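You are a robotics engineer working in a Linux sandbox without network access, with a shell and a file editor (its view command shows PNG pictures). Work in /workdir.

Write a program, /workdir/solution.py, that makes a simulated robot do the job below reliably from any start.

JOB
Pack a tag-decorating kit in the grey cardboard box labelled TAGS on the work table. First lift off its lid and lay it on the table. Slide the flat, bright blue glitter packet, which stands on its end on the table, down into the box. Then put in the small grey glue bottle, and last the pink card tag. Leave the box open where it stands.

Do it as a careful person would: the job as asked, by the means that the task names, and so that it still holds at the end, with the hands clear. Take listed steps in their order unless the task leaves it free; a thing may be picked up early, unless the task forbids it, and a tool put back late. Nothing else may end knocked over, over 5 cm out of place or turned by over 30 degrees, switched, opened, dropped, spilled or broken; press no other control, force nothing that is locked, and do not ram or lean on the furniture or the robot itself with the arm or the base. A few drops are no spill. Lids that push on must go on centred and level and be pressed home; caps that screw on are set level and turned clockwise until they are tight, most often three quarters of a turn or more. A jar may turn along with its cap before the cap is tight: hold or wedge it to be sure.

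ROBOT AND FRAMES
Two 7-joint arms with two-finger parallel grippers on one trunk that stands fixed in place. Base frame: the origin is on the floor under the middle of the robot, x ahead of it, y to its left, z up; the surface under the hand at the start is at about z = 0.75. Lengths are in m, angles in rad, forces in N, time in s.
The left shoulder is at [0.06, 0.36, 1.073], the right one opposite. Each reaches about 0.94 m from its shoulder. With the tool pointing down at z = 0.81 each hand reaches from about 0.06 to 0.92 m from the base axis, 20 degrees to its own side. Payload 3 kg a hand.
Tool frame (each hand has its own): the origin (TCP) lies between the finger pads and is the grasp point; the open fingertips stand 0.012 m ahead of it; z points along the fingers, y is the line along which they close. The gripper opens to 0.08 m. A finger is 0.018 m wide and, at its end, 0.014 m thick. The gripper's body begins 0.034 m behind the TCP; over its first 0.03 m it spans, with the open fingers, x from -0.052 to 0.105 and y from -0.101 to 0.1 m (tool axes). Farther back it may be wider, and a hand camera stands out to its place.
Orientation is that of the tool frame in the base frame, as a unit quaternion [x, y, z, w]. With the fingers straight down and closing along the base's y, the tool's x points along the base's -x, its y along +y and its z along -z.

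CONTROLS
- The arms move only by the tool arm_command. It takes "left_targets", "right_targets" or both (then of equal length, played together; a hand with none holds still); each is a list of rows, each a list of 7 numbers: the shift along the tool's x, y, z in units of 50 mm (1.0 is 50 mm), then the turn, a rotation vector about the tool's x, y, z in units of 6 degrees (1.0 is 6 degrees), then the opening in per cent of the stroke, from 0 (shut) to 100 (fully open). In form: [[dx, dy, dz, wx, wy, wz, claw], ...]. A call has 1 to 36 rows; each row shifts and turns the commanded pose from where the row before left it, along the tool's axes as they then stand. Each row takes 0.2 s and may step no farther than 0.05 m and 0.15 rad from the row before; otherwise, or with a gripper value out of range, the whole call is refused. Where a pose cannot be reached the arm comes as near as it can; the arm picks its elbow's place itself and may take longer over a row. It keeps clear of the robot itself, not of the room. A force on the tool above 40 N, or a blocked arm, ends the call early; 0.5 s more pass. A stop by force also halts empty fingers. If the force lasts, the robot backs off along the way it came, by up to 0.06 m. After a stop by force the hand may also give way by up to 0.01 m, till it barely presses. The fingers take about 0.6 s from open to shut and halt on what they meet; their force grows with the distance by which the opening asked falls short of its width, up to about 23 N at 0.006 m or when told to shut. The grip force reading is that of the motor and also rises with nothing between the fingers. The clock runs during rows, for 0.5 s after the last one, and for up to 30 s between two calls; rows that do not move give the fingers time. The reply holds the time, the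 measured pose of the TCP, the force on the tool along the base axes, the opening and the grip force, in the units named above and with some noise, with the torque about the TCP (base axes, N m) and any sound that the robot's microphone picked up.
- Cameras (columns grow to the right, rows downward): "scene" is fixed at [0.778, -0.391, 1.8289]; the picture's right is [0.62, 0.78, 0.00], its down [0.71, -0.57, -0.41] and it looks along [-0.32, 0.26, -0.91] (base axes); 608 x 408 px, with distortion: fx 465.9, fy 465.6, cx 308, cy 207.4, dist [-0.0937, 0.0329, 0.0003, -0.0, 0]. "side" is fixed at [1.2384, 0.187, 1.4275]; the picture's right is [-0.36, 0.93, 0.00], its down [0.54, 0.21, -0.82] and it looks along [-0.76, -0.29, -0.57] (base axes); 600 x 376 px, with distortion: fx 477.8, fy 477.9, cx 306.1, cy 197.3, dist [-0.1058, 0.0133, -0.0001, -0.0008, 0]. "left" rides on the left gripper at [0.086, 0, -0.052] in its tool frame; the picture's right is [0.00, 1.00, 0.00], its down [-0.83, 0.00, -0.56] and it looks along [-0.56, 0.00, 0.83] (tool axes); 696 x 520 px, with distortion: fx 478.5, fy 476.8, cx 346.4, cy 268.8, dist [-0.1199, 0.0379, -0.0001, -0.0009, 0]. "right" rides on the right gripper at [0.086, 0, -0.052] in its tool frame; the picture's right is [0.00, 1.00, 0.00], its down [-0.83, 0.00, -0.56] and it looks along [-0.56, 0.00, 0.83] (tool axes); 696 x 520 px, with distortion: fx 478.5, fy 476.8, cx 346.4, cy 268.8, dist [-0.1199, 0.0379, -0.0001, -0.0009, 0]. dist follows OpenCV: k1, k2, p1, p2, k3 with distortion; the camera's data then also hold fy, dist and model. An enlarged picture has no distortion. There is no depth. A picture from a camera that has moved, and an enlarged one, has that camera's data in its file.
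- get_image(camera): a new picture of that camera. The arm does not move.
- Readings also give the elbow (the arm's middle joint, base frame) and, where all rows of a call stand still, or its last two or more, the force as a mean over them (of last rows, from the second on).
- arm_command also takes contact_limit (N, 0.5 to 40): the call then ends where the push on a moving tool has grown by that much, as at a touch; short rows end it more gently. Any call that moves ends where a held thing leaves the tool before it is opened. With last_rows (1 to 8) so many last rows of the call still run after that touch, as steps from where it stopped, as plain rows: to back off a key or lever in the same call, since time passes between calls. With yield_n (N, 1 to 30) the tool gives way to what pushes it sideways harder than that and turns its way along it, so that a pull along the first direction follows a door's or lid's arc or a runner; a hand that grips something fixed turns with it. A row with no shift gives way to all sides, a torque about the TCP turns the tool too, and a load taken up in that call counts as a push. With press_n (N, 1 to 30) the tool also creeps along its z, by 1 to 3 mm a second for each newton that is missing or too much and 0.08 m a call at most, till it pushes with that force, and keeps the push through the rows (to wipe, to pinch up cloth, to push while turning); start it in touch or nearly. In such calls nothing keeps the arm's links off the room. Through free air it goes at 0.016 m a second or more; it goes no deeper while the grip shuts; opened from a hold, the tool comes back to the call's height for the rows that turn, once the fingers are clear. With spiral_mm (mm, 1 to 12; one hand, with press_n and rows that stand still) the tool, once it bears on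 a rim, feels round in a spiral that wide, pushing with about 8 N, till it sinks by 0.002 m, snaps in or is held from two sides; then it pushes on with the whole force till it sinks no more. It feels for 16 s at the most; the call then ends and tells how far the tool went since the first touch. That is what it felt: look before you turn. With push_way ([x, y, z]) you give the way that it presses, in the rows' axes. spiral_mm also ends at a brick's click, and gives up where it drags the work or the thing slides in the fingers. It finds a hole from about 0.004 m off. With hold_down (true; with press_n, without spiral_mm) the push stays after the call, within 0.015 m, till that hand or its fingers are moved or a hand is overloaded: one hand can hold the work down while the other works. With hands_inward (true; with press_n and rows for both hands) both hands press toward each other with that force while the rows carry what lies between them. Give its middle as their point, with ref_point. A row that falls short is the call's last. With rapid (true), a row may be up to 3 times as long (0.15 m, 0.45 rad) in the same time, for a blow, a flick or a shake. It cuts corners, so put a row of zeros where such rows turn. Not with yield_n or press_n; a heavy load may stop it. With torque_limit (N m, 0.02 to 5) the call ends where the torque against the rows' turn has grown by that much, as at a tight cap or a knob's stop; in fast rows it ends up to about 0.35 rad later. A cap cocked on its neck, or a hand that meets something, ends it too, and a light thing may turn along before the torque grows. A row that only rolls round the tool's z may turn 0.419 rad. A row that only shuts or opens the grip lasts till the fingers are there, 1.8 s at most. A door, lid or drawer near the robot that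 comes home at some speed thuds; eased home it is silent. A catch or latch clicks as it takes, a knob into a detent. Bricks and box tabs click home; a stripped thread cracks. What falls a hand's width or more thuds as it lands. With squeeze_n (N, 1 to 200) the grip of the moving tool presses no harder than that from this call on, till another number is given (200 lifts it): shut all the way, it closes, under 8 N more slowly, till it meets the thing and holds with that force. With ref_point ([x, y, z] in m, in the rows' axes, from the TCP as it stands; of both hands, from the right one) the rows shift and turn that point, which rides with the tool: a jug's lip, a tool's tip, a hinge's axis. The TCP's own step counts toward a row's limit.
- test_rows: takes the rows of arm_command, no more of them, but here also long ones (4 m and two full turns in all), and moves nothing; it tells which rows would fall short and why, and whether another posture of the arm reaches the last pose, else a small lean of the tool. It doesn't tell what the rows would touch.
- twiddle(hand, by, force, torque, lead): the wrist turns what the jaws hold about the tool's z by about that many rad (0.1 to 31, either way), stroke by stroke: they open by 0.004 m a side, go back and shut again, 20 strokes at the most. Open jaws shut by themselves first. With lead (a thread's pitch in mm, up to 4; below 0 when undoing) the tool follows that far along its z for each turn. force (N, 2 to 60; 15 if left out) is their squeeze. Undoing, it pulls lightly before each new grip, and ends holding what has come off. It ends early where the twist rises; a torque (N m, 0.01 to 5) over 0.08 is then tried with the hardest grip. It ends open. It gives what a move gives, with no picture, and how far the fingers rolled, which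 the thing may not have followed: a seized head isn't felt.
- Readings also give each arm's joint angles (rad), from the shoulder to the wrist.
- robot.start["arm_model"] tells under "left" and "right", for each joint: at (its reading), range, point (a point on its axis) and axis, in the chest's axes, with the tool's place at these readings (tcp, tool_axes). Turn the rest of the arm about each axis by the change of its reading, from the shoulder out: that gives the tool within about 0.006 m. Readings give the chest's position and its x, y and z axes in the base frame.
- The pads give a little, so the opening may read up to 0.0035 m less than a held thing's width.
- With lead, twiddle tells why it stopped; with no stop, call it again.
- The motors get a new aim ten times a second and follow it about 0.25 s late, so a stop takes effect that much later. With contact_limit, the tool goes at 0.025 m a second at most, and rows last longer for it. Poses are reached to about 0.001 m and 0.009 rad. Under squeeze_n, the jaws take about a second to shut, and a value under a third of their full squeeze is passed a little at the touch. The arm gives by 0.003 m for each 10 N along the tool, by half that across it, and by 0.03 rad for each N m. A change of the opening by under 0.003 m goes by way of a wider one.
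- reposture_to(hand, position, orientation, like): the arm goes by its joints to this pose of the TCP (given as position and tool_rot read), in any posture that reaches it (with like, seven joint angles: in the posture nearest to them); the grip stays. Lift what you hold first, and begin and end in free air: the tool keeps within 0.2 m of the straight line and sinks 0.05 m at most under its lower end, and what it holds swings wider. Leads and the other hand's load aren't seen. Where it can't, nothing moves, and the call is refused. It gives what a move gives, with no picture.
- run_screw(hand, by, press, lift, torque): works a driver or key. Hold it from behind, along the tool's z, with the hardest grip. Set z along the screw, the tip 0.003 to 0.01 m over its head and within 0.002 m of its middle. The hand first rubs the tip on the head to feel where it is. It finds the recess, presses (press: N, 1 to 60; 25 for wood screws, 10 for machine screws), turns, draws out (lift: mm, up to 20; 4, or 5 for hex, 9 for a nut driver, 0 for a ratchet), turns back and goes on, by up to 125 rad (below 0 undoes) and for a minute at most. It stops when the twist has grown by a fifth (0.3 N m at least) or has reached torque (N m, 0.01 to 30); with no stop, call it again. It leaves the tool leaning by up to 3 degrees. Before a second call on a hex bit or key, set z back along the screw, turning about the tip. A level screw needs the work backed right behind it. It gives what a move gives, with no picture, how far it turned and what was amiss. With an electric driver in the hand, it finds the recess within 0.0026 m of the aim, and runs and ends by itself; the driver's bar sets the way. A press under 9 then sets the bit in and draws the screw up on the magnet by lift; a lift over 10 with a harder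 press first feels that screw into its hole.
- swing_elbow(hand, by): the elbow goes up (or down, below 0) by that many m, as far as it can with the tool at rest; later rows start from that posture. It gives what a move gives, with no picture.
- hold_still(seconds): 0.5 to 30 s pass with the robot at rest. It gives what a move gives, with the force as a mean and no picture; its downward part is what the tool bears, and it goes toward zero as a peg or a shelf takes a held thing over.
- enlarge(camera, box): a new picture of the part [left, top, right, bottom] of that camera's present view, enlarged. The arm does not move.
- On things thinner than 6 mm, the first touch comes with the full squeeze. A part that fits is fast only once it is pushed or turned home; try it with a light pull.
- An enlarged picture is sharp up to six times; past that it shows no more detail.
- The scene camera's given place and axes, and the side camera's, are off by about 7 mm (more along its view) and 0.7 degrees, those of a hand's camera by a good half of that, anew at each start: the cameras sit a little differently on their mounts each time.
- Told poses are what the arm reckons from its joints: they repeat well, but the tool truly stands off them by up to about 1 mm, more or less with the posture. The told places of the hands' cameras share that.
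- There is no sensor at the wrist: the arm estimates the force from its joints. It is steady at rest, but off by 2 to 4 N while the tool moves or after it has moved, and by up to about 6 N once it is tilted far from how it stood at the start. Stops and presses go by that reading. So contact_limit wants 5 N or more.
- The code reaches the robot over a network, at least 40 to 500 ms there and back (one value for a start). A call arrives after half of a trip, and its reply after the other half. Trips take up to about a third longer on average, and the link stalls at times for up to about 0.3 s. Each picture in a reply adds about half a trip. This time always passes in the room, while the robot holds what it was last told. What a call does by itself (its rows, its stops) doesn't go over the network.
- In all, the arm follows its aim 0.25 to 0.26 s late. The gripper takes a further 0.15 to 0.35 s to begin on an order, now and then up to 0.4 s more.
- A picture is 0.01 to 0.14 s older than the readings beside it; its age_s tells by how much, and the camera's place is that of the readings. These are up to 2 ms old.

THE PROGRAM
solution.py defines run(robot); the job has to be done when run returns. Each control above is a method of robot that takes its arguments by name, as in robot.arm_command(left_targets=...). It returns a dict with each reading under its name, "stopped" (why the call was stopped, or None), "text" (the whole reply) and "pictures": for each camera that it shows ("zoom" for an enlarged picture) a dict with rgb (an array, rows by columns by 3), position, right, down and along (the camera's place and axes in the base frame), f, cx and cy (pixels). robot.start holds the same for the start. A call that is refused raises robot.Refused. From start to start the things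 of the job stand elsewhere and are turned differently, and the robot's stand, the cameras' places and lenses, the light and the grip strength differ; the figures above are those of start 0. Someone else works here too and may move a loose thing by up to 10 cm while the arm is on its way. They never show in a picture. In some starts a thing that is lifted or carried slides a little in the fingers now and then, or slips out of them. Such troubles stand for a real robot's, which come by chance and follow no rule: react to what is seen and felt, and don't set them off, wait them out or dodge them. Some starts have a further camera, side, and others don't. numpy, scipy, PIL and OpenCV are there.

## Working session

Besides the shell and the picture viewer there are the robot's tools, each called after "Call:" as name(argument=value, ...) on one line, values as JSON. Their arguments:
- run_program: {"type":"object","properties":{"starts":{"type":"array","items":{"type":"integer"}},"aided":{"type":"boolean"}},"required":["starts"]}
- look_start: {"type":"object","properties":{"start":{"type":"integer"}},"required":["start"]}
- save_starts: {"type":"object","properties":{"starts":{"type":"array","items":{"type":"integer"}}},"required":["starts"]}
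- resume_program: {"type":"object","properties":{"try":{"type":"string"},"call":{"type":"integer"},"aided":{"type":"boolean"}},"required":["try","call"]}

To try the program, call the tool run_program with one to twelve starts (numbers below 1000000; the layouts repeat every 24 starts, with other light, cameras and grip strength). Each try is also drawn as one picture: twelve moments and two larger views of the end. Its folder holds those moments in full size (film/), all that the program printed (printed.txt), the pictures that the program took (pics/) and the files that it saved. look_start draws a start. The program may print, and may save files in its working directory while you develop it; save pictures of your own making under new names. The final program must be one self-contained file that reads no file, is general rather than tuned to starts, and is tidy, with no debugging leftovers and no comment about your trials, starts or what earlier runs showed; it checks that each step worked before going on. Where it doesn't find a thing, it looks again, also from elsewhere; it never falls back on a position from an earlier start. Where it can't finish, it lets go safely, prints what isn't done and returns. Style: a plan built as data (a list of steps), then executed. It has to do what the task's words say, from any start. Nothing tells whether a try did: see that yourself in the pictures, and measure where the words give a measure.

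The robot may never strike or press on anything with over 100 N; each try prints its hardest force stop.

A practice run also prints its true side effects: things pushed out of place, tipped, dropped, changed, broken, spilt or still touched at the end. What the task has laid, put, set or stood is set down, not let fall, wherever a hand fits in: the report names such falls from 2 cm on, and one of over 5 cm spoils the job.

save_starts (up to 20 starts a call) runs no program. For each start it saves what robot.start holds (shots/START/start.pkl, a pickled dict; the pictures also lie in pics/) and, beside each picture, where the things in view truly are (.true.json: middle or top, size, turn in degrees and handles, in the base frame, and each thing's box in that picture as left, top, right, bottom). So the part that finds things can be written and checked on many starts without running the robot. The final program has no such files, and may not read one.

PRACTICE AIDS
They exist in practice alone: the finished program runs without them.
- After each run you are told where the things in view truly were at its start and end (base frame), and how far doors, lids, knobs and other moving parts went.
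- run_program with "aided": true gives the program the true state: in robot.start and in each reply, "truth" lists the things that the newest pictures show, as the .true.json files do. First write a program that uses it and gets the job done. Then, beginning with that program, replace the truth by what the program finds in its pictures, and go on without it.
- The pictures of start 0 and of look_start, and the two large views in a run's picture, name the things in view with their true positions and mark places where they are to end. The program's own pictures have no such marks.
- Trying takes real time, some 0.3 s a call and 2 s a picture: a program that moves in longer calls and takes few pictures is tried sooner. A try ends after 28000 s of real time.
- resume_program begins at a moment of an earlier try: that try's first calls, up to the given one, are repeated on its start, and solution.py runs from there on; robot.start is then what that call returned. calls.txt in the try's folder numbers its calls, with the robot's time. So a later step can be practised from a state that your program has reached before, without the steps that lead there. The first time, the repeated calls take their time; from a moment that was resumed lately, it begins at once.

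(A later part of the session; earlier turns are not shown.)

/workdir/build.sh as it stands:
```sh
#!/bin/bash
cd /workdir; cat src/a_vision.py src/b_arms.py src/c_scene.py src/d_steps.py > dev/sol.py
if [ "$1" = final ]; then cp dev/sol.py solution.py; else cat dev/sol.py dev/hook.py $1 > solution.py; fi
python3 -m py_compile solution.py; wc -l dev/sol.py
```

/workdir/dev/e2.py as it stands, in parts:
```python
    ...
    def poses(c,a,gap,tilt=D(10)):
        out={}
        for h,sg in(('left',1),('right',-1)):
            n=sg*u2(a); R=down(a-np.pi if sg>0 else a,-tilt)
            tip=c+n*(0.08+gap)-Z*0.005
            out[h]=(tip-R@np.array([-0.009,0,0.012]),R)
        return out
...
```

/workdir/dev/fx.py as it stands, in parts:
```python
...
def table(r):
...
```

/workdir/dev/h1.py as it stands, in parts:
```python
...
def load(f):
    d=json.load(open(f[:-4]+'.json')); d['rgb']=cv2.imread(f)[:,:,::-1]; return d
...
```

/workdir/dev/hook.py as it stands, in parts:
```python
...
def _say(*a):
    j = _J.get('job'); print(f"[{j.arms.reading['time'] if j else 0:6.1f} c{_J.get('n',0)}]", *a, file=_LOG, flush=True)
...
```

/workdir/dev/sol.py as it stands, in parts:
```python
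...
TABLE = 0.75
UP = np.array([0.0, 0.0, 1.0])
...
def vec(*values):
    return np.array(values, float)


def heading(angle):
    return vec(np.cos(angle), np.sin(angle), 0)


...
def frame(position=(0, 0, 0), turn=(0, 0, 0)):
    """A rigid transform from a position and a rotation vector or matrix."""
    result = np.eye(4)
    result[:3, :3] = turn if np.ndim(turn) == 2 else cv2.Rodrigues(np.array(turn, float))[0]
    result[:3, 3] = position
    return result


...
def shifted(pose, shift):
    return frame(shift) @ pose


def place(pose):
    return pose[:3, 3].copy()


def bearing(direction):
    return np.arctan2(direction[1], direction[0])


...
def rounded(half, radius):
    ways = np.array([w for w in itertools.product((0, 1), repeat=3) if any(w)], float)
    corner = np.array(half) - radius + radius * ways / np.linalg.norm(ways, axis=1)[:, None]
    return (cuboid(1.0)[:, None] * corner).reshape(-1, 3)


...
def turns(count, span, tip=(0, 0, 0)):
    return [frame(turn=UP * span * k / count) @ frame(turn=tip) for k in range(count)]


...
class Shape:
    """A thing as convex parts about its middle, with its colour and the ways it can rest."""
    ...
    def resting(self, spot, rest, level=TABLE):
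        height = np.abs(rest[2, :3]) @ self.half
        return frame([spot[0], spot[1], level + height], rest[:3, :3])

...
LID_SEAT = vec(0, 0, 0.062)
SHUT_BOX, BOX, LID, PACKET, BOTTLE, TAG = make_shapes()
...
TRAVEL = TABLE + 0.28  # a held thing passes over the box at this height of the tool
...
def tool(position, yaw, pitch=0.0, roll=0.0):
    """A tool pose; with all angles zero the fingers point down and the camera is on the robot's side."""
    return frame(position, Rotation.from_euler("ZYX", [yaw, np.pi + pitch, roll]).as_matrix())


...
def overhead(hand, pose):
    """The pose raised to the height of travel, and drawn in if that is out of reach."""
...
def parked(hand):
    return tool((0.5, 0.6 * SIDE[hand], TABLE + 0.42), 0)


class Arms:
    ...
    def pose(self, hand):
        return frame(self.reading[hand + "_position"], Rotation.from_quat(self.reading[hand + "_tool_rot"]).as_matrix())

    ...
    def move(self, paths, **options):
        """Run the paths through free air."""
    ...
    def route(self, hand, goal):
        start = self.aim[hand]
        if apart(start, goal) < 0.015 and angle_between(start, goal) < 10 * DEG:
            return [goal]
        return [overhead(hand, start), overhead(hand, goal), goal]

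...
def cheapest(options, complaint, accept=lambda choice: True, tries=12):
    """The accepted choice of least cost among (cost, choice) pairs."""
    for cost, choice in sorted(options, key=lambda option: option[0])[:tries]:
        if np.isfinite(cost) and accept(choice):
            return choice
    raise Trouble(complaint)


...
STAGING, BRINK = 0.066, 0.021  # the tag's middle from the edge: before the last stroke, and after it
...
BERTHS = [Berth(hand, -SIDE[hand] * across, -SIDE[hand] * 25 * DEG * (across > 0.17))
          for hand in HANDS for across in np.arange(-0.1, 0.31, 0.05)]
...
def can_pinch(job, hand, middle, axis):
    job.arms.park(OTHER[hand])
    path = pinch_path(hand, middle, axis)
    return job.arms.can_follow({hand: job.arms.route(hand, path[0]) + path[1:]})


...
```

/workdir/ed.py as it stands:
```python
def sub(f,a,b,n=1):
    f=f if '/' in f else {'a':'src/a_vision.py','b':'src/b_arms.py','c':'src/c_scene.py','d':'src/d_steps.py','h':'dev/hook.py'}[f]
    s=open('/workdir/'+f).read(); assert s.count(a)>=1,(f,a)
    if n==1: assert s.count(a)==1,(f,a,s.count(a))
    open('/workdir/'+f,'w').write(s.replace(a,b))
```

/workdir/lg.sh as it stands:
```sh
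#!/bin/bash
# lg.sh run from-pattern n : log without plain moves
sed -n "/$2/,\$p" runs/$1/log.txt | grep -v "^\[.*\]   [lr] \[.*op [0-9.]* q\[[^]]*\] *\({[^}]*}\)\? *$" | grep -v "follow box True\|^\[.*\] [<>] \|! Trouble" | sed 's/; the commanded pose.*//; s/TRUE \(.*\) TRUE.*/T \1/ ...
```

```bash
cd /workdir && grep -E " q\[ *-?(1\.[6-9]|2\.)" runs/032_start155/log.txt | cut -c1-140 | head -30; grep -c "test:" runs/032_*/log.txt
```

```text
[ 342.4 c124]   l [476.5 151.6 859.3] [-95.8  -0.1  -0.1] err [-2.4  0.6 -3.1] 0.2 F [ 1.4 -0.4  1.3] op 0.0679 q[ 1.6 -1.1  0.6]   
[ 348.6 c126]   l [504.  148.1 919.6] [-5.4  0.1 -0.2] err [ 0.1 -0.1 -0.4] 0.3 F [-0.7 -0.1  1.2] op 0.016 q[ 1.9 -1.5  0.9]   
[ 355.0 c127]   l [504.4 149.2 786.4] [-5.4  0.1 -0.2] err [ 0.5  1.  -0.6] 0.3 F [-0.9 -0.9  2.5] op 0.016 q[ 1.6 -1.   1.2] {'contact_limi
[ 356.9 c129]   l [503.2 148.6 782.3] [-5.4  0.1 -0.2] err [ 0.1  0.5 -0.2] 0.4 F [-1.8 -0.2  0.9] op 0.016 q[ 1.6 -1.   1.2]   
[ 363.8 c131]   l [445.8 150.2 763. ] [-5.4 -0.5  0.3] err [ 3.3  0.7 -0.1] 0.6 F [ 3.3 -1.  10.3] op 0.016 q[ 1.6 -0.9  1.3] {'press_n': 10
[ 366.1 c132]   l [442.  150.1 859.5] [-5.4 -0.1  0.5] err [-3.8 -0.1 -3.5] 0.4 F [-1.5 -0.4 -0.1] op 0.016 q[ 2.  -1.3  1. ]   
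[ 371.4 c134]   l [ 500.7  600.8 1169.2] [-0.5 -0.2  0.2] err [ 0.7  0.8 -0.8] 0.6 F [-0.2 -0.3  0.2] op 0.016 q[ 1.9 -2.4  0.2]   
[ 414.7 c150]   l [ 527.4  -30.1 1115.9] [-90.3 -36.   -0.2] err [-2.6  0.1  1. ] 0.3 F [-0.9  0.4  1. ] op 0.016 q[ 2.4 -1.8  0.7]   
[ 420.8 c152]   l [ 503.2  599.6 1168.3] [-0.3 -0.3 -0. ] err [ 3.2 -0.4 -1.7] 0.5 F [ 0.  -0.4  0.6] op 0.016 q[ 1.7 -2.3  0.2]   
runs/032_start152/log.txt:0
runs/032_start153/log.txt:0
runs/032_start154/log.txt:0
runs/032_start155/log.txt:0
runs/032_start156/log.txt:0
runs/032_start157/log.txt:0
runs/032_start158/log.txt:0
runs/032_start159/log.txt:0
```

```bash
cd /workdir && cat > /tmp/e11.py <<'EOF'
import sys; sys.path.insert(0,'/workdir')
from ed import sub
sub('b','''                self.move({hand: self.route(hand, parked(hand))})

    def unwind(self, hand):
        """Bring an arm that has run into the end of a joint's range back into its first posture, high up."""
        self.stuck.discard(hand)
        spot = vec(max(self.aim[hand][0, 3], 0.45), self.aim[hand][1, 3], TABLE + 0.42)
        goal = overhead(hand, tool(spot, 0))
        self.reading = self.robot.reposture_to(hand=hand, position=place(goal).tolist(),
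                                               orientation=Rotation.from_matrix(goal[:3, :3]).as_quat().tolist(),
                                               like=list(self.robot.start[hand + "_joint angles"]))
        self.aim[hand] = self.pose(hand)
''','''                self.move({hand: self.route(hand, parked(hand))})
                if abs(self.reading[hand + "_joint angles"][0]) > 1.4 and not self.load[hand]:
                    self.unwind(hand)

    def unwind(self, hand):
        """Bring an arm whose joints have wound up back into its first posture, high over the table."""
        self.stuck.discard(hand)
        spot = vec(max(self.aim[hand][0, 3], 0.45), self.aim[hand][1, 3], TABLE + 0.42)
        goal = overhead(hand, tool(spot, 0))
        with contextlib.suppress(self.robot.Refused):
            self.reading = self.robot.reposture_to(
                hand=hand, position=place(goal).tolist(), like=list(self.robot.start[hand + "_joint angles"]),
                orientation=Rotation.from_matrix(goal[:3, :3]).as_quat().tolist())
            self.aim[hand] = self.pose(hand)
''')
sub('a','import copy\n','import contextlib\nimport copy\n')
sub('h',"            if name == 'arm_command':","            if name == 'reposture_to': _say('   REPOSTURE', k['hand'], out[k['hand'] + '_joint angles'], out['stopped'])\n            if name == 'arm_command':")
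EOF
python3 /tmp/e11.py; ./build.sh; grep -E "follow .* moved ([2-9][0-9]|1[0-9][0-9])\.[0-9]|follow .* False" runs/0{22,28,32}_*/log.txt | grep -v "start144" | sed 's/runs.//; s/.log.txt//' | cut -c1-170 | head -30
```

```text
1771 dev/sol.py
022_start103:[ 104.2 c49] follow glitter packet False m1.00 s0.19 [ 710.1 -400.5  805.5] x-9.1 up1 moved 0.0 TRUE [ 710. -402.  806.] -9.0 tilt 0
022_start108:[ 274.2 c109] follow card tag False m0.01 s0.87 [513.8 -85.2 750.4] x-9.3 up-0 moved 0.0 TRUE [ 455. -165.  750.] -180.0 tilt 0
022_start108:[ 286.0 c112] follow card tag True m1.00 s1.00 [ 454.7 -165.5  750.4] x-0.1 up0 moved 99.7 TRUE [ 455. -165.  750.] -180.0 tilt 0
022_start110:[ 105.9 c50] follow box False m0.88 s0.06 [545.  -51.9 820. ] x165.6 up1 moved 0.0 TRUE [545. -52. 820.] 166.0 tilt 0
022_start115:[ 108.8 c48] follow box False m0.98 s0.18 [440.5  24.1 820. ] x143.5 up1 moved 0.0 TRUE [440.  25. 820.] -37.0 tilt 0
022_start115:[ 310.1 c110] follow card tag False m0.00 s0.88 [437.1 433.8 750.4] x108.2 up0 moved 0.0 TRUE [457. 386. 750.] -79.0 tilt 0
022_start115:[ 316.7 c112] follow card tag True m1.00 s1.00 [457.3 384.7 750.4] x101.1 up0 moved 53.0 TRUE [457. 386. 750.] -79.0 tilt 0
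022_start99:[ 107.2 c47] follow glue bottle False m1.00 s0.19 [471.3 -26.9 792.5] x14.6 up1 moved 0.0 TRUE [472. -26. 792.] 91.0 tilt 0
028_start147:[ 101.6 c47] follow glue bottle False m0.96 s0.16 [471.  -26.4 792.5] x7.8 up1 moved 0.0 TRUE [472. -26. 792.] 91.0 tilt 0
028_start148:[ 292.8 c130] follow card tag False m0.00 s0.89 [624.  166.5 750.4] x152.1 up0 moved 0.0 TRUE [644.  79. 750.] -31.0 tilt 0
028_start148:[ 297.0 c132] follow card tag True m1.00 s1.00 [642.5  79.7 750.4] x148.5 up0 moved 88.8 TRUE [644.  79. 750.] -31.0 tilt 0
028_start151:[  97.0 c48] follow glitter packet False m1.00 s0.16 [ 708.9 -400.8  805.5] x-8.8 up1 moved 0.0 TRUE [ 710. -402.  806.] -9.0 tilt 0
032_start152:[  94.7 c48] follow glitter packet False m0.98 s0.20 [ 506.7 -595.4  805.5] x102.2 up1 moved 0.0 TRUE [ 506. -596.  806.] 102.0 tilt 0
032_start152:[ 218.3 c105] follow card tag False m0.00 s0.87 [601.  227.  750.4] x-50.5 up-0 moved 0.0 TRUE [580. 176. 750.] 128.0 tilt 0
032_start152:[ 222.9 c107] follow card tag True m1.00 s1.00 [581.3 176.1 750.4] x-52.1 up-0 moved 54.6 TRUE [580. 176. 750.] 128.0 tilt 0
032_start153:[ 256.4 c105] follow card tag False m0.00 s0.86 [413.4  75.1 750.4] x-65.2 up-0 moved 0.0 TRUE [423.   8. 750.] 105.0 tilt 0
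032_start153:[ 267.9 c108] follow card tag True m1.00 s1.00 [423.6   7.  750.4] x-75.4 up-0 moved 68.8 TRUE [423.   8. 750.] 105.0 tilt 0
032_start155:[ 111.8 c48] follow box False m1.00 s0.17 [ 501.5 -313.8  820. ] x42.7 up1 moved 0.0 TRUE [ 501. -314.  820.] 42.0 tilt 0
032_start155:[ 272.6 c105] follow card tag False m0.07 s0.86 [608.7 108.1 750.4] x-147.6 up-0 moved 0.0 TRUE [639.  53. 750.] 29.0 tilt 0
032_start155:[ 280.0 c107] follow card tag True m1.00 s1.00 [638.6  52.5 750.4] x-150.8 up-0 moved 63.1 TRUE [639.  53. 750.] 29.0 tilt 0
032_start158:[ 101.1 c49] follow box False m1.00 s0.07 [545.1 -53.  820. ] x165.3 up1 moved 0.0 TRUE [545. -52. 820.] 166.0 tilt 0
```

```bash
cd /workdir && awk 'length>120{print FILENAME":"FNR": "length": "$0}' src/*.py; python3 - <<'EOF'
import ast,re,collections
s=open('/workdir/dev/sol.py').read(); t=ast.parse(s)
words=collections.Counter(re.findall(r'[A-Za-z_]\w*',re.sub(r'#.*|""".*?"""','',s,flags=re.S if False else 0)))
for n in ast.walk(t):
    if isinstance(n,(ast.FunctionDef,ast.ClassDef)) and words[n.name]<2: print('unused def',n.name)
    if isinstance(n,ast.Name) and isinstance(n.ctx,ast.Store) and words[n.id]<2: print('unused name',n.id,n.lineno)
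    if isinstance(n,ast.alias) and words[(n.asname or n.name)]<2: print('unused import',n.name)
    if isinstance(n,ast.FunctionDef):
        names=[x.id for x in ast.walk(n) if isinstance(x,ast.Name) and isinstance(x.ctx,ast.Load)]
        for a in n.args.args:
            if a.arg not in names and a.arg!='self': print('unused arg',n.name,a.arg)
        for x in ast.walk(n):
            if isinstance(x,ast.Name) and isinstance(x.ctx,ast.Store) and x.id not in names and x.id!='_': print('unused local',n.name,x.id)
EOF
```

```text
src/a_vision.py:154: 130:         Shape("shut box", "grey", vec(*lid[:2], box[2]), [rounded(box, 0.002), rounded(lid, 0.002) + LID_SEAT], turns(12, np.pi)),
src/d_steps.py:576: 124:     spots = [table.spot(inside, across) for inside in np.arange(0.08, 0.3, 0.04) for across in np.arange(-0.56, 0.45, 0.04)]
src/d_steps.py:690: 124:     return [tool((*(end + 0.1 * heading(axis))[:2], TRAVEL), yaw), shifted(grip, UP * 0.17), shifted(grip, UP * 0.06), grip]
src/d_steps.py:714: 128:                     accept=lambda berth: can_pinch(job, berth.hand, table.spot(BRINK, berth.across), table.inward + berth.skew))
src/d_steps.py:797: 124:     scene.poses[TAG] = TAG.resting(place(moved), frame(turn=UP * (bearing(moved[:3, 2]) - bearing(before[:3, 2]))) @ before)
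unused def run
```

```bash
cd /workdir && cat > /tmp/e12.py <<'EOF'
import sys; sys.path.insert(0,'/workdir')
from ed import sub
sub('a','''        Shape("shut box", "grey", vec(*lid[:2], box[2]), [rounded(box, 0.002), rounded(lid, 0.002) + LID_SEAT], turns(12, np.pi)),
''','''        Shape("shut box", "grey", vec(*lid[:2], box[2]),
              [rounded(box, 0.002), rounded(lid, 0.002) + LID_SEAT], turns(12, np.pi)),
''')
sub('d','''    spots = [table.spot(inside, across) for inside in np.arange(0.08, 0.3, 0.04) for across in np.arange(-0.56, 0.45, 0.04)]
''','''    spots = [table.spot(inside, across)
             for inside in np.arange(0.08, 0.3, 0.04) for across in np.arange(-0.56, 0.45, 0.04)]
''')
sub('d','''    return [tool((*(end + 0.1 * heading(axis))[:2], TRAVEL), yaw), shifted(grip, UP * 0.17), shifted(grip, UP * 0.06), grip]
''','''    entry = tool((*(end + 0.1 * heading(axis))[:2], TRAVEL), yaw)
    return [entry, shifted(grip, UP * 0.17), shifted(grip, UP * 0.06), grip]
''')
sub('d','''    options = []
    for berth in BERTHS:
''','''
    def reachable(berth):
        return can_pinch(job, berth.hand, table.spot(BRINK, berth.across), table.inward + berth.skew)
    options = []
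    for berth in BERTHS:
''')
sub('d','''    return cheapest(options, "there is no free stretch of the table's edge", tries=len(BERTHS),
                    accept=lambda berth: can_pinch(job, berth.hand, table.spot(BRINK, berth.across), table.inward + berth.skew))
''','''    return cheapest(options, "there is no free stretch of the table's edge", reachable, tries=len(BERTHS))
''')
sub('d','''    scene.poses[TAG] = TAG.resting(place(moved), frame(turn=UP * (bearing(moved[:3, 2]) - bearing(before[:3, 2]))) @ before)
''','''    turned = bearing(moved[:3, 2]) - bearing(before[:3, 2])
    scene.poses[TAG] = TAG.resting(place(moved), frame(turn=UP * turned) @ before)
''')
EOF
python3 /tmp/e12.py; ./build.sh; awk 'length>120' dev/sol.py
```

```text
1777 dev/sol.py
```

Call:
run_program(starts=[160,161,162,163,164,165,166,167], aided=true)

```text
start 160: the program ran to its end; ended at 432 s after 201 calls; force stops 0; side effects: none; picture: runs/033_start160/film.png
truly, at the start (base frame, m): grey tag box lid middle [0.533, -0.196, 0.882], turned 47.0 degrees; work table top [0.83, 0.0, 0.75], turned -90.0 degrees; blue glitter pack middle [0.476, -0.373, 0.806], turned 90.0 degrees; small glue bottle middle [0.652, 0.157, 0.792], turned 147.0 degrees; pink card tag middle [0.659, 0.347, 0.75], turned -17.0 degrees; grey tag box middle [0.533, -0.196, 0.82], turned 47.0 degrees; wooden paste brush middle [0.75, 0.21, 0.758], turned -88.0 degrees
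truly, at the end (base frame, m): grey tag box lid middle [0.507, 0.362, 0.761], turned 60.0 degrees; work table top [0.83, 0.0, 0.75], turned -90.0 degrees; blue glitter pack middle [0.546, -0.18, 0.81], turned 138.0 degrees; small glue bottle middle [0.497, -0.209, 0.796], turned 128.0 degrees; pink card tag middle [0.572, -0.192, 0.886], turned -103.0 degrees; blue glued book block middle [0.553, 0.66, 0.786], turned 3.0 degrees; rust glued book block middle [0.55, 0.66, 0.762], turned 0.0 degrees; teal painted board middle [0.55, -0.66, 0.751], turned -86.0 degrees; punch lever middle [0.786, -0.6, 0.844], turned to -0.0 degrees (shut 0.0, open 13.0); rubber stamp middle [0.705, 0.595, 0.789], turned -90.0 degrees
truly, parts that move: punch lever turns from 0 (shut) to 13 (open) degrees: -0 at the start, -0 to -0 on the way, -0 at the end; journal front cover turns from 90 (shut) to 0 (open) degrees: 88.7 at the start, 88.7 to 88.7 on the way, 88.7 at the end; wide green page turns from 156 (shut) to 15 (open) degrees: 15 at the start, 15 to 15 on the way, 15 at the end; pink and orange flap turns from 0 (shut) to 180 (open) degrees: 0 at the start, 0 to 0 on the way, 0 at the end; rust orange flap turns from 0 (shut) to 180 (open) degrees: 0 at the start, 0 to 0 on the way, 0 at the end; red orange flap turns from 0 (shut) to 180 (open) degrees: 0 at the start, 0 to 0 on the way, 0 at the end; dark page turns from 164 (shut) to 23 (open) degrees: 163.5 at the start, 163.5 to 163.5 on the way, 163.5 at the end; journal back cover turns from 90 (shut) to 180 (open) degrees: 89.7 at the start, 89.7 to 89.7 on the way, 89.7 at the end
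5 done; Trouble: stopped in row 2 (right hand): the held thing left the tool; the commanded pose is now the measured o | Trouble: stopped in row 18 (right hand): the held thing left the tool; the commanded pose is now the measured  calls 201 sim 432.4 real 432 MB 274

start 161: the program ran to its end; ended at 418 s after 166 calls; force stops 0; side effects: none; picture: runs/033_start161/film.png
truly, at the start (base frame, m): grey tag box lid middle [0.631, -0.333, 0.882], turned -82.0 degrees; work table top [0.83, -0.05, 0.75], turned -90.0 degrees; blue glitter pack middle [0.498, -0.348, 0.806], turned -112.0 degrees; small glue bottle middle [0.494, 0.113, 0.792], turned -149.0 degrees; pink card tag middle [0.548, 0.43, 0.75], turned 171.0 degrees; grey tag box middle [0.631, -0.333, 0.82], turned -82.0 degrees; wooden paste brush middle [0.75, 0.16, 0.758], turned -88.0 degrees
truly, at the end (base frame, m): grey tag box lid middle [0.611, 0.117, 0.761], turned -90.0 degrees; work table top [0.83, -0.05, 0.75], turned -90.0 degrees; blue glitter pack middle [0.635, -0.356, 0.81], turned -173.0 degrees; small glue bottle middle [0.645, -0.3, 0.796], turned -162.0 degrees; pink card tag middle [0.63, -0.298, 0.803], turned 97.0 degrees; blue glued book block middle [0.553, 0.61, 0.786], turned 3.0 degrees; rust glued book block middle [0.55, 0.61, 0.762], turned 0.0 degrees; teal painted board middle [0.55, -0.71, 0.751], turned -86.0 degrees; punch lever middle [0.786, -0.65, 0.844], turned to -0.0 degrees (shut 0.0, open 13.0); rubber stamp middle [0.705, 0.545, 0.789], turned -90.0 degrees
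truly, parts that move: punch lever turns from 0 (shut) to 13 (open) degrees: -0 at the start, -0 to -0 on the way, -0 at the end; journal front cover turns from 90 (shut) to 0 (open) degrees: 88.7 at the start, 88.7 to 88.7 on the way, 88.7 at the end; lilac journal page turns from 89 (shut) to 7 (open) degrees: 89.2 at the start, 89.2 to 89.2 on the way, 89.2 at the end; peach journal page turns from 90 (shut) to 9 (open) degrees: 89.4 at the start, 89.4 to 89.4 on the way, 89.4 at the end; punch pin slides from 0 (shut) to 9 (open) mm: 0 at the start, 0 to 0 on the way, 0 at the end; left table drawer slides from 0 (shut) to 320 (open) mm: 0 at the start, 0 to 0 on the way, 0 at the end
5 done;  calls 166 sim 418.1 real 404 MB 274

start 162: the program ran to its end; ended at 364 s after 151 calls; force stops 0; side effects: none; picture: runs/033_start162/film.png
truly, at the start (base frame, m): grey tag box lid middle [0.568, -0.274, 0.882], turned -78.0 degrees; work table top [0.83, -0.05, 0.75], turned -90.0 degrees; blue glitter pack middle [0.661, -0.569, 0.806], turned 119.0 degrees; small glue bottle middle [0.605, 0.112, 0.792], turned 61.0 degrees; pink card tag middle [0.475, -0.011, 0.75], turned 90.0 degrees; grey tag box middle [0.568, -0.274, 0.82], turned -78.0 degrees; beige card tag middle [0.75, -0.49, 0.75], turned -90.0 degrees
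truly, at the end (base frame, m): grey tag box lid middle [0.53, 0.299, 0.761], turned -120.0 degrees; work table top [0.83, -0.05, 0.75], turned -90.0 degrees; blue glitter pack middle [0.571, -0.295, 0.81], turned -169.0 degrees; small glue bottle middle [0.544, -0.245, 0.796], turned 52.0 degrees; pink card tag middle [0.581, -0.233, 0.801], turned 101.0 degrees; blue glued book block middle [0.553, 0.61, 0.786], turned 3.0 degrees; rust glued book block middle [0.55, 0.61, 0.762], turned 0.0 degrees; teal painted board middle [0.55, -0.71, 0.751], turned -86.0 degrees; punch lever middle [0.786, -0.65, 0.844], turned to -0.0 degrees (shut 0.0, open 13.0); rubber stamp middle [0.705, 0.545, 0.789], turned -90.0 degrees
truly, parts that move: punch lever turns from 0 (shut) to 13 (open) degrees: -0 at the start, -0 to -0 on the way, -0 at the end; punch pin slides from 0 (shut) to 9 (open) mm: 0 at the start, 0 to 0 on the way, 0 at the end; journal front cover turns from 90 (shut) to 0 (open) degrees: 88.7 at the start, 88.7 to 88.7 on the way, 88.7 at the end; heat tool switch slides from 0 (shut) to 9 (open) mm: 0 at the start, 0 to 0 on the way, 0 at the end; left table drawer slides from 0 (shut) to 320 (open) mm: 0 at the start, 0 to 0 on the way, 0 at the end
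5 done;  calls 151 sim 364.1 real 347 MB 274

start 163: the program ran to its end; ended at 563 s after 288 calls; force stops 0; side effects: none; picture: runs/033_start163/film.png
truly, at the start (base frame, m): grey tag box lid middle [0.44, 0.025, 0.882], turned -37.0 degrees; work table top [0.78, 0.0, 0.75], turned -90.0 degrees; blue glitter pack middle [0.493, -0.217, 0.806], turned -63.0 degrees; small glue bottle middle [0.384, 0.298, 0.792], turned -96.0 degrees; pink card tag middle [0.437, 0.435, 0.75], turned -72.0 degrees; grey tag box middle [0.44, 0.025, 0.82], turned -37.0 degrees; red flat brush middle [0.714, -0.01, 0.758], turned -86.0 degrees; green paint dish middle [0.8, -0.15, 0.762], turned -90.0 degrees
truly, at the end (base frame, m): grey tag box lid middle [0.579, 0.32, 0.761], turned -105.0 degrees; work table top [0.78, 0.0, 0.75], turned -90.0 degrees; blue glitter pack middle [0.454, 0.012, 0.81], turned -127.0 degrees; small glue bottle middle [0.487, -0.213, 0.792], turned -123.0 degrees; pink card tag middle [0.437, 0.435, 0.75], turned -72.0 degrees; blue glued book block middle [0.503, 0.66, 0.786], turned 3.0 degrees; punch lever middle [0.736, -0.6, 0.844], turned to -0.0 degrees (shut 0.0, open 13.0); rust glued book block middle [0.5, 0.66, 0.762], turned 0.0 degrees; rubber stamp middle [0.655, 0.595, 0.789], turned -90.0 degrees; teal painted board middle [0.5, -0.66, 0.751], turned -86.0 degrees
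truly, parts that move: punch lever turns from 0 (shut) to 13 (open) degrees: -0 at the start, -0 to -0 on the way, -0 at the end; right table drawer slides from 0 (shut) to 320 (open) mm: 0 at the start, 0 to 0 on the way, 0 at the end
3 done; Trouble: stopped in row 2 (right hand): the held thing left the tool; the commanded pose is now the measured o | Trouble: stopped in row 24 (right hand): the held thing left the tool; the commanded pose is now the measured  | Trouble: stopped in row 10 (left hand): the held thing left the tool; the commanded pose is now the measured o | Trouble: the glue bottle keeps moving | Trouble: the glue bottle keeps moving | Trouble: the glue bottle keeps moving | Trouble: the glue bottle keeps moving | Not done: put the glue bottle into the box; put the card tag into the box calls 288 sim 562.9 real 589 MB 274

start 164: the program ran to its end; ended at 2155 s after 778 calls; force stops 0; side effects: none; picture: runs/033_start164/film.png
truly, at the start (base frame, m): grey tag box lid middle [0.446, -0.186, 0.882], turned -86.0 degrees; work table top [0.78, -0.05, 0.75], turned -90.0 degrees; blue glitter pack middle [0.607, -0.584, 0.806], turned 65.0 degrees; small glue bottle middle [0.559, -0.176, 0.792], turned 107.0 degrees; pink card tag middle [0.409, 0.111, 0.75], turned -31.0 degrees; grey tag box middle [0.446, -0.186, 0.82], turned -86.0 degrees
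truly, at the end (base frame, m): grey tag box lid middle [0.519, 0.281, 0.761], turned -91.0 degrees; work table top [0.78, -0.05, 0.75], turned -90.0 degrees; blue glitter pack middle [0.445, -0.165, 0.81], turned 3.0 degrees; grey box top [0.447, -0.186, 0.754], turned -86.0 degrees; small glue bottle middle [0.449, -0.203, 0.79], turned 89.0 degrees; pink card tag middle [0.494, -0.057, 0.75], turned -129.0 degrees; blue glued book block middle [0.503, 0.61, 0.786], turned 3.0 degrees; punch lever middle [0.736, -0.65, 0.844], turned to -0.0 degrees (shut 0.0, open 13.0); rust glued book block middle [0.5, 0.61, 0.762], turned 0.0 degrees; rubber stamp middle [0.655, 0.545, 0.789], turned -90.0 degrees; teal painted board middle [0.5, -0.71, 0.751], turned -86.0 degrees; index card middle [0.635, 0.65, 0.75], turned -90.0 degrees
truly, parts that move: punch lever turns from 0 (shut) to 13 (open) degrees: -0 at the start, -0 to -0 on the way, -0 at the end; heat tool switch slides from 0 (shut) to 9 (open) mm: 0 at the start, 0 to 0 on the way, 0 at the end; punch pin slides from 0 (shut) to 9 (open) mm: 0 at the start, 0 to 0 on the way, 0 at the end; left table drawer slides from 0 (shut) to 320 (open) mm: 0 at the start, 0 to 0 on the way, 0 at the end
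4 done; Trouble: stopped in row 6 (left hand): the held thing left the tool; the commanded pose is now the measured on | Trouble: the glue bottle is not found | Trouble: the glue bottle is not found | Trouble: the glue bottle is not found | Trouble: the glue bottle is not found | Trouble: the card tag catches on the way in | Trouble: stopped in row 14 (right hand): the held thing left the tool; the commanded pose is now the measured  | Trouble: the card tag catches on the way in | Trouble: the card tag catches on the way in | Trouble: the card tag catches on the way in | Trouble: stopped in row 12 (right hand): the held thing left the tool; the commanded pose is now the measured  | Trouble: stopped in row 14 (right hand): the held thing left the tool; the commanded pose is now the measured  | Not done: put the card tag into the box calls 778 sim 2154.6 real 1766 MB 276

start 165: the program ran to its end; ended at 450 s after 188 calls; force stops 0; side effects: none; picture: runs/033_start165/film.png
truly, at the start (base frame, m): grey tag box lid middle [0.559, -0.146, 0.882], turned 122.0 degrees; work table top [0.83, -0.1, 0.75], turned -90.0 degrees; blue glitter pack middle [0.583, -0.413, 0.806], turned 171.0 degrees; small glue bottle middle [0.566, 0.099, 0.792], turned -130.0 degrees; pink card tag middle [0.578, 0.212, 0.75], turned 92.0 degrees; grey tag box middle [0.559, -0.146, 0.82], turned 122.0 degrees; wooden paste brush middle [0.75, 0.11, 0.758], turned -88.0 degrees; bone folder middle [0.76, 0.301, 0.756], turned -82.0 degrees; paste dish middle [0.83, 0.19, 0.762], turned -90.0 degrees
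truly, at the end (base frame, m): grey tag box lid middle [0.529, 0.32, 0.761], turned 30.0 degrees; work table top [0.83, -0.1, 0.75], turned -90.0 degrees; blue glitter pack middle [0.548, -0.129, 0.81], turned -147.0 degrees; small glue bottle middle [0.593, -0.165, 0.796], turned -112.0 degrees; pink card tag middle [0.581, -0.174, 0.803], turned 123.0 degrees; blue glued book block middle [0.553, 0.56, 0.786], turned 3.0 degrees; rust glued book block middle [0.55, 0.56, 0.762], turned 0.0 degrees; punch lever middle [0.786, -0.7, 0.844], turned to -0.0 degrees (shut 0.0, open 13.0)
truly, parts that move: punch lever turns from 0 (shut) to 13 (open) degrees: -0 at the start, -0 to -0 on the way, -0 at the end; punch pin slides from 0 (shut) to 9 (open) mm: 0 at the start, 0 to 0 on the way, 0 at the end; journal front cover turns from 90 (shut) to 0 (open) degrees: 88.7 at the start, 88.7 to 88.7 on the way, 88.7 at the end; lilac journal page turns from 89 (shut) to 7 (open) degrees: 89.2 at the start, 89.2 to 89.2 on the way, 89.2 at the end; cream journal page turns from 89 (shut) to 5 (open) degrees: 88.9 at the start, 88.9 to 88.9 on the way, 88.9 at the end; journal back cover turns from 90 (shut) to 180 (open) degrees: 89.7 at the start, 89.7 to 89.7 on the way, 89.7 at the end; left table drawer slides from 0 (shut) to 320 (open) mm: 0 at the start, 0 to 0 on the way, 0 at the end; pink and orange flap turns from 0 (shut) to 180 (open) degrees: 0 at the start, 0 to 0 on the way, 0 at the end
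5 done; Trouble: stopped in row 5 (right hand): the held thing left the tool; the commanded pose is now the measured o calls 188 sim 450.1 real 406 MB 274

start 166: the program ran to its end; ended at 347 s after 156 calls; force stops 0; side effects: none; picture: runs/033_start166/film.png
truly, at the start (base frame, m): grey tag box lid middle [0.615, -0.231, 0.882], turned 51.0 degrees; work table top [0.88, -0.05, 0.75], turned -90.0 degrees; blue glitter pack middle [0.495, -0.51, 0.806], turned 160.0 degrees; small glue bottle middle [0.668, -0.074, 0.792], turned 35.0 degrees; pink card tag middle [0.614, 0.425, 0.75], turned -80.0 degrees; grey tag box middle [0.615, -0.231, 0.82], turned 51.0 degrees
truly, at the end (base frame, m): grey tag box lid middle [0.599, 0.12, 0.761], turned 45.0 degrees; work table top [0.88, -0.05, 0.75], turned -90.0 degrees; blue glitter pack middle [0.605, -0.248, 0.81], turned 140.0 degrees; grey box top [0.616, -0.23, 0.754], turned 50.0 degrees; small glue bottle middle [0.624, -0.194, 0.796], turned 134.0 degrees; pink card tag middle [0.637, -0.202, 0.803], turned -129.0 degrees; blue glued book block middle [0.603, 0.61, 0.786], turned 3.0 degrees; rust glued book block middle [0.6, 0.61, 0.762], turned 0.0 degrees; teal painted board middle [0.6, -0.71, 0.751], turned -86.0 degrees
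truly, parts that move: journal front cover turns from 90 (shut) to 0 (open) degrees: 88.7 at the start, 88.7 to 88.7 on the way, 88.7 at the end; lilac journal page turns from 89 (shut) to 7 (open) degrees: 89.2 at the start, 89.2 to 89.2 on the way, 89.2 at the end; peach journal page turns from 90 (shut) to 9 (open) degrees: 89.4 at the start, 89.4 to 89.4 on the way, 89.4 at the end; journal back cover turns from 90 (shut) to 180 (open) degrees: 89.7 at the start, 89.7 to 89.7 on the way, 89.7 at the end; punch lever turns from 0 (shut) to 13 (open) degrees: -0 at the start, -0 to -0 on the way, -0 at the end; rust orange flap turns from 0 (shut) to 180 (open) degrees: 0 at the start, 0 to 0 on the way, 0 at the end; punch pin slides from 0 (shut) to 9 (open) mm: 0 at the start, 0 to 0 on the way, 0 at the end
5 done;  calls 156 sim 346.6 real 365 MB 274

start 167: the program ran to its end; ended at 475 s after 200 calls; force stops 0; side effects: none; picture: runs/033_start167/film.png
truly, at the start (base frame, m): grey tag box lid middle [0.486, -0.136, 0.882], turned -68.0 degrees; work table top [0.83, -0.1, 0.75], turned -90.0 degrees; blue glitter pack middle [0.478, -0.638, 0.806], turned 165.0 degrees; small glue bottle middle [0.649, -0.2, 0.792], turned 154.0 degrees; pink card tag middle [0.447, 0.047, 0.75], turned -93.0 degrees; grey tag box middle [0.486, -0.136, 0.82], turned -68.0 degrees
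truly, at the end (base frame, m): grey tag box lid middle [0.53, 0.24, 0.761], turned -75.0 degrees; work table top [0.83, -0.1, 0.75], turned -90.0 degrees; blue glitter pack middle [0.479, -0.118, 0.81], turned -157.0 degrees; small glue bottle middle [0.515, -0.161, 0.796], turned 118.0 degrees; pink card tag middle [0.503, -0.168, 0.803], turned -67.0 degrees; blue glued book block middle [0.553, 0.56, 0.786], turned 3.0 degrees; rust glued book block middle [0.55, 0.56, 0.762], turned 0.0 degrees; punch lever middle [0.786, -0.7, 0.844], turned to -0.0 degrees (shut 0.0, open 13.0)
truly, parts that move: punch lever turns from 0 (shut) to 13 (open) degrees: -0 at the start, -0 to -0 on the way, -0 at the end; rust orange flap turns from 0 (shut) to 180 (open) degrees: 0 at the start, 0 to 0 on the way, 0 at the end; red orange flap turns from 0 (shut) to 180 (open) degrees: 0 at the start, 0 to 0 on the way, 0 at the end; green fold-out flap turns from 0 (shut) to 180 (open) degrees: 0 at the start, 0 to 0 on the way, 0 at the end; dark page turns from 164 (shut) to 23 (open) degrees: 163.5 at the start, 163.5 to 163.5 on the way, 163.5 at the end; narrow green page turns from 159 (shut) to 18 (open) degrees: 159 at the start, 159 to 159 on the way, 159 at the end; left table drawer slides from 0 (shut) to 320 (open) mm: 0 at the start, 0 to 0 on the way, 0 at the end
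5 done; Trouble: stopped in row 5 (right hand): the held thing left the tool; the commanded pose is now the measured o | Trouble: stopped in row 7 (right hand): the held thing left the tool; the commanded pose is now the measured o calls 200 sim 474.4 real 447 MB 276
```

```bash
cd /workdir && n=$(grep -n "TROUBLE" runs/033_start160/log.txt | tail -1 | cut -d: -f1); sed -n "$((n-5)),$((n+1))p" runs/033_start160/log.txt | sed 's/; the commanded pose.*//' | cut -c1-200; tail -8 runs/033_start160/log.txt | cut -c1-200; echo ----163; ./lg.sh 033_start163 "row 10 (left" 24; echo ----164;  ./lg.sh 033_start164 "row 6 (left" 50 | grep -v "follow card\|touch"
```

```text
[ 385.5 c176] > stow
[ 385.5 c176] > show_tag
[ 389.7 c177]   r [ 526.5 -172.6 1040. ] [ 7.9 -0.  -0. ] err [-3.4 24.6  0. ] 7.9 F [-0.8 -0.5 -1.7] op 0.0003 q[ 0.6 -0.2 -0. ]  stopped in row 18 (right hand): the held thing left the tool [0.05, -
[ 389.7 c177] ! Trouble in show_tag stopped in row 18 (right hand): the held thing left the tool
[ 389.7 c177] ! Trouble in stow stopped in row 18 (right hand): the held thing left the tool
[ 389.7 c177] TROUBLE stopped in row 18 (right hand): the held thing left the tool
[ 393.9 c178]   l [ 470.3   99.1 1219.8] [ 0.  11.8 -0.2] err [ 0.3 -0.9 -0.2] 0.3 F [-0.9  0.5  1.1] op 0.0801 q[0.3 0.2 0.1]   
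[ 416.8 c192]   r [ 580.4 -298.9 1149.9] [80.1 20.  -0.2] err [ 0.4  1.1 -0.1] 0.2 F [-1.5  0.3 -2.8] op 0.0795 q[ 0.3 -0.  -0.3]   
[ 420.3 c195]   l [ 581.   500.1 1150.6] [-80.1  20.    0.2] err [1.  0.1 0.6] 0.2 F [-0.6  2.   1. ] op 0.0801 q[ 0.1 -0.2 -0.4]   
[ 420.3 c195]   r [ 580.8  -49.8 1149.4] [80.1 19.9 -0.1] err [ 0.8  0.2 -0.6] 0.1 F [-1.  -2.1 -2.8] op 0.0795 q[ 0.6  0.1 -0.3]   
[ 425.3 c198]   l [ 500.2  599.5 1169.8] [-0.1  0.  -0. ] err [ 0.2 -0.5 -0.2] 0.1 F [0.6 1.5 0. ] op 0.0801 q[-0.  -0.4 -0.1]   
[ 428.5 c199]   r [ 569.9 -183.8 1019.1] [19.2 34.  -0.1] err [ 0.1 -0.4  0. ] 0.1 F [-3.1  0.4 -2.5] op 0.0795 q[ 0.4 -0.1  0. ]   
[ 428.5 c200] follow box True m0.85 s1.00 [ 530.3 -197.2  820. ] x48.3 up1 moved 0.3 TRUE [ 532. -197.  820.] 48.0 tilt 0
[ 428.5 c200] inside card tag True 13428 TRUE [ 572. -192.  886.] -103.0 tilt 157 TRUE [ 532. -197.  820.] 48.0 tilt 0
[ 432.4 c201]   r [ 500.2 -600.  1170.8] [ 0.  -0.   0.1] err [0.2 0.  0.8] 0.1 F [-1.3  0.8  0. ] op 0.0795 q[ 0.  -0.5 -0.1]   
----163
[ 294.9 c136]    SOUND .0002], [0.0, 1.0, -0.0003], [-0.0002, 0.0003, 1.0]] heard: thud stopped in row 10 (left hand): the held thing left the tool
[ 297.4 c136]   l [ 491.9 -208.3 1012.7] [-185.5   44.9    0.2] err [ -7.1   1.4 -17.3] 0.0 F [-1.1 -0.1 -1.2] op 0.0 q[ 0.9  0.1 -1.1]  stopped in row 10 (left hand): th
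[ 297.4 c136] TROUBLE stopped in row 10 (left hand): the held thing left the tool
[ 316.9 c145] follow glue bottle True m0.70 s1.00 [ 490.7 -210.1  792.5] x-0.6 up1 moved 2.7 TRUE [ 487. -213.  792.] -123.0 tilt 180
[ 319.0 c147] follow glue bottle False m0.63 s1.00 [ 490.7 -210.1  792.5] x-0.6 up1 moved 0.0 TRUE [ 487. -213.  792.] -123.0 tilt 180
[ 323.6 c149] follow glue bottle True m0.59 s1.00 [ 484.4 -207.   792.5] x-0.3 up1 moved 7.0 TRUE [ 487. -213.  792.] -123.0 tilt 180
[ 330.1 c153] follow glue bottle False m0.47 s1.00 [ 484.4 -207.   792.5] x-0.3 up1 moved 0.0 TRUE [ 487. -213.  792.] -123.0 tilt 180
[ 335.8 c155] follow glue bottle True m0.71 s1.00 [ 491.3 -210.8  792.5] x-0.8 up1 moved 7.9 TRUE [ 487. -213.  792.] -123.0 tilt 180
[ 342.4 c159] follow glue bottle False m0.45 s1.00 [ 491.3 -210.8  792.5] x-0.8 up1 moved 0.0 TRUE [ 487. -213.  792.] -123.0 tilt 180
[ 346.0 c161] follow glue bottle True m0.70 s1.00 [ 490.6 -210.8  792.5] x-1.0 up1 moved 0.7 TRUE [ 487. -213.  792.] -123.0 tilt 180
[ 352.5 c165] follow glue bottle False m0.45 s1.00 [ 490.6 -210.8  792.5] x-1.0 up1 moved 0.0 TRUE [ 487. -213.  792.] -123.0 tilt 180
[ 356.2 c167] follow glue bottle True m0.62 s1.00 [ 490.6 -210.9  792.5] x-1.1 up1 moved 0.0 TRUE [ 487. -213.  792.] -123.0 tilt 180
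[ 362.7 c171] follow glue bottle False m0.45 s1.00 [ 490.6 -210.9  792.5] x-1.1 up1 moved 0.0 TRUE [ 487. -213.  792.] -123.0 tilt 180
[ 366.4 c173] follow glue bottle True m0.63 s1.00 [ 490.9 -211.   792.5] x-1.5 up1 moved 0.3 TRUE [ 487. -213.  792.] -123.0 tilt 180
[ 372.9 c177] follow glue bottle False m0.45 s1.00 [ 490.9 -211.   792.5] x-1.5 up1 moved 0.0 TRUE [ 487. -213.  792.] -123.0 tilt 180
[ 376.7 c179] follow glue bottle True m0.67 s1.00 [ 490.7 -210.7  792.5] x-1.1 up1 moved 0.3 TRUE [ 487. -213.  792.] -123.0 tilt 180
[ 376.7 c179] TROUBLE the glue bottle keeps moving
[ 379.1 c181] follow glue bottle True m0.67 s1.00 [ 490.8 -210.7  792.5] x-1.0 up1 moved 0.1 TRUE [ 487. -213.  792.] -123.0 tilt 180
[ 381.1 c183] follow glue bottle True m0.69 s1.00 [ 490.7 -210.5  792.5] x-1.1 up1 moved 0.2 TRUE [ 487. -213.  792.] -123.0 tilt 180
[ 387.7 c187] follow glue bottle False m0.45 s1.00 [ 490.7 -210.5  792.5] x-1.1 up1 moved 0.0 TRUE [ 487. -213.  792.] -123.0 tilt 180
[ 391.3 c189] follow glue bottle True m0.65 s1.00 [ 491.2 -210.8  792.5] x-1.2 up1 moved 0.6 TRUE [ 487. -213.  792.] -123.0 tilt 180
[ 397.7 c193] follow glue bottle False m0.46 s1.00 [ 491.2 -210.8  792.5] x-1.2 up1 moved 0.0 TRUE [ 487. -213.  792.] -123.0 tilt 180
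[ 401.3 c195] follow glue bottle True m0.70 s1.00 [ 490.7 -210.5  792.5] x-1.5 up1 moved 0.6 TRUE [ 487. -213.  792.] -123.0 tilt 180
[ 407.8 c199] follow glue bottle False m0.46 s1.00 [ 490.7 -210.5  792.5] x-1.5 up1 moved 0.0 TRUE [ 487. -213.  792.] -123.0 tilt 180
----164
[ 219.0 c89]   l [ 465.  -207.6 1030.2] [-172.     0.1   -0.1] err [36.6 13.  38.2] 4.4 F [-0.6  0.5 -0.6] op 0.0 q[ 1.1 -0.2  0.1]  stopped in row 6 (left hand): the hel
[ 219.0 c89] TROUBLE stopped in row 6 (left hand): the held thing left the tool
[ 244.1 c98] follow glue bottle False m0.28 s1.00 [ 632.5 -942.4  764. ] x97.8 up-0 moved 0.0 TRUE [ 452. -206.  792.] 86.0 tilt 43
[ 249.3 c100] follow glue bottle True m0.66 s0.71 [ 497.6 -945.   792.5] x97.4 up1 moved 137.9 TRUE [ 452. -206.  792.] 86.0 tilt 43
[ 254.6 c102] follow glue bottle False m0.31 s1.00 [ 497.6 -945.   792.5] x97.4 up1 moved 0.0 TRUE [ 452. -206.  792.] 86.0 tilt 43
[ 260.1 c104] follow glue bottle False m0.27 s1.00 [ 497.6 -945.   792.5] x97.4 up1 moved 0.0 TRUE [ 452. -206.  792.] 86.0 tilt 43
[ 284.6 c113] follow glue bottle False m0.26 s1.00 [ 632.4 -942.4  764. ] x97.6 up-0 moved 0.0 TRUE [ 452. -206.  792.] 86.0 tilt 43
[ 289.9 c115] follow glue bottle True m0.67 s0.68 [ 497.8 -944.9  792.5] x97.3 up1 moved 137.6 TRUE [ 452. -206.  792.] 86.0 tilt 43
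[ 297.8 c119] follow glue bottle False m0.24 s1.00 [ 497.8 -944.9  792.5] x97.3 up1 moved 0.0 TRUE [ 452. -206.  792.] 86.0 tilt 43
[ 303.1 c121] follow glue bottle False m0.30 s1.00 [ 497.8 -944.9  792.5] x97.3 up1 moved 0.0 TRUE [ 452. -206.  792.] 86.0 tilt 43
[ 308.7 c123] follow glue bottle False m0.27 s1.00 [ 497.8 -944.9  792.5] x97.3 up1 moved 0.0 TRUE [ 452. -206.  792.] 86.0 tilt 43
[ 333.3 c132] follow glue bottle False m0.25 s1.00 [ 632.3 -942.1  764. ] x98.0 up-0 moved 0.0 TRUE [ 452. -206.  792.] 86.0 tilt 43
[ 338.3 c134] follow glue bottle False m0.14 s1.00 [ 632.3 -942.1  764. ] x98.0 up-0 moved 0.0 TRUE [ 452. -206.  792.] 86.0 tilt 43
[ 353.4 c143] TROUBLE the glue bottle is not found
[ 384.9 c152] follow glue bottle False m0.21 s1.00 [ 632.3 -942.5  764. ] x97.9 up-0 moved 0.0 TRUE [ 452. -206.  792.] 86.0 tilt 43
[ 390.1 c154] follow glue bottle True m0.61 s0.69 [ 497.7 -944.8  792.5] x97.6 up1 moved 137.6 TRUE [ 452. -206.  792.] 86.0 tilt 43
[ 395.2 c156] follow glue bottle False m0.32 s1.00 [ 497.7 -944.8  792.5] x97.6 up1 moved 0.0 TRUE [ 452. -206.  792.] 86.0 tilt 43
[ 400.9 c158] follow glue bottle False m0.29 s1.00 [ 497.7 -944.8  792.5] x97.6 up1 moved 0.0 TRUE [ 452. -206.  792.] 86.0 tilt 43
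[ 425.1 c167] follow glue bottle False m0.23 s1.00 [ 632.1 -942.   764. ] x97.8 up-0 moved 0.0 TRUE [ 452. -206.  792.] 86.0 tilt 43
[ 430.2 c169] follow glue bottle False m0.15 s1.00 [ 632.1 -942.   764. ] x97.8 up-0 moved 0.0 TRUE [ 452. -206.  792.] 86.0 tilt 43
[ 445.6 c178] TROUBLE the glue bottle is not found
[ 476.5 c187] follow glue bottle False m0.24 s1.00 [ 632.4 -942.   764. ] x97.6 up-0 moved 0.0 TRUE [ 452. -206.  792.] 86.0 tilt 43
[ 481.6 c189] follow glue bottle True m0.66 s0.69 [ 497.9 -944.6  792.5] x98.0 up1 moved 137.6 TRUE [ 452. -206.  792.] 86.0 tilt 43
[ 486.9 c191] follow glue bottle False m0.31 s1.00 [ 497.9 -944.6  792.5] x98.0 up1 moved 0.0 TRUE [ 452. -206.  792.] 86.0 tilt 43
[ 492.5 c193] follow glue bottle False m0.27 s1.00 [ 497.9 -944.6  792.5] x98.0 up1 moved 0.0 TRUE [ 452. -206.  792.] 86.0 tilt 43
[ 516.6 c202] follow glue bottle False m0.29 s1.00 [ 632.2 -942.5  764. ] x97.7 up-0 moved 0.0 TRUE [ 452. -206.  792.] 86.0 tilt 43
[ 521.8 c204] follow glue bottle False m0.11 s1.00 [ 632.2 -942.5  764. ] x97.7 up-0 moved 0.0 TRUE [ 452. -206.  792.] 86.0 tilt 43
[ 536.4 c213] TROUBLE the glue bottle is not found
[ 568.1 c222] follow glue bottle False m0.22 s1.00 [ 632.7 -942.   764. ] x97.5 up-0 moved 0.0 TRUE [ 452. -206.  792.] 86.0 tilt 43
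[ 573.2 c224] follow glue bottle True m0.68 s0.70 [ 497.8 -944.5  792.5] x97.1 up1 moved 137.9 TRUE [ 452. -206.  792.] 86.0 tilt 43
[ 578.5 c226] follow glue bottle False m0.33 s1.00 [ 497.8 -944.5  792.5] x97.1 up1 moved 0.0 TRUE [ 452. -206.  792.] 86.0 tilt 43
[ 584.3 c228] follow glue bottle False m0.30 s1.00 [ 497.8 -944.5  792.5] x97.1 up1 moved 0.0 TRUE [ 452. -206.  792.] 86.0 tilt 43
[ 609.5 c237] follow glue bottle False m0.28 s1.00 [ 632.3 -942.5  764. ] x97.7 up-0 moved 0.0 TRUE [ 452. -206.  792.] 86.0 tilt 43
[ 614.6 c239] follow glue bottle False m0.15 s1.00 [ 632.3 -942.5  764. ] x97.7 up-0 moved 0.0 TRUE [ 452. -206.  792.] 86.0 tilt 43
[ 629.4 c248] TROUBLE the glue bottle is not found
[ 659.9 c257] follow glue bottle False m0.31 s1.00 [ 632.4 -942.3  764. ] x97.7 up-0 moved 0.0 TRUE [ 452. -206.  792.] 86.0 tilt 43
[ 665.0 c259] follow glue bottle False m0.11 s1.00 [ 632.4 -942.3  764. ] x97.7 up-0 moved 0.0 TRUE [ 452. -206.  792.] 86.0 tilt 43
[ 695.7 c271] inside glue bottle True 1557 T [ 452. -206.  792.] 86.0 tilt 43
[ 700.0 c273]    REPOSTURE right [-0.049, -0.209, -0.412, 2.026, -0.084, 1.311, -0.429] None
[ 729.0 c282]   l [409.2 110.9 763.8] [-30.1   0.1  -0.1] err [0.5 0.1 7.5] 0.2 F [-1.   1.7 -0.3] op 0.0678 q[ 0.9 -0.2  0.4] {'contact_limit': 5} stopped in row 4 (left
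[ 754.2 c290]   l [445.9 102.9 763.7] [-143.7    0.3    0. ] err [-0.1 -0.2  7.8] 0.3 F [-1.2 -0.8 -0.6] op 0.0159 q[ 0.7 -0.1  0.1] {'contact_limit': 5} stopped in row 4
[ 774.5 c298]   l [407.9  99.7 763.9] [-143.3    0.1   -0. ] err [ 0.3 -0.6  7.6] 0.2 F [-0.9  0.3 -1.4] op 0.0159 q[ 0.7 -0.   0.1] {'contact_limit': 5} stopped in row 3
```

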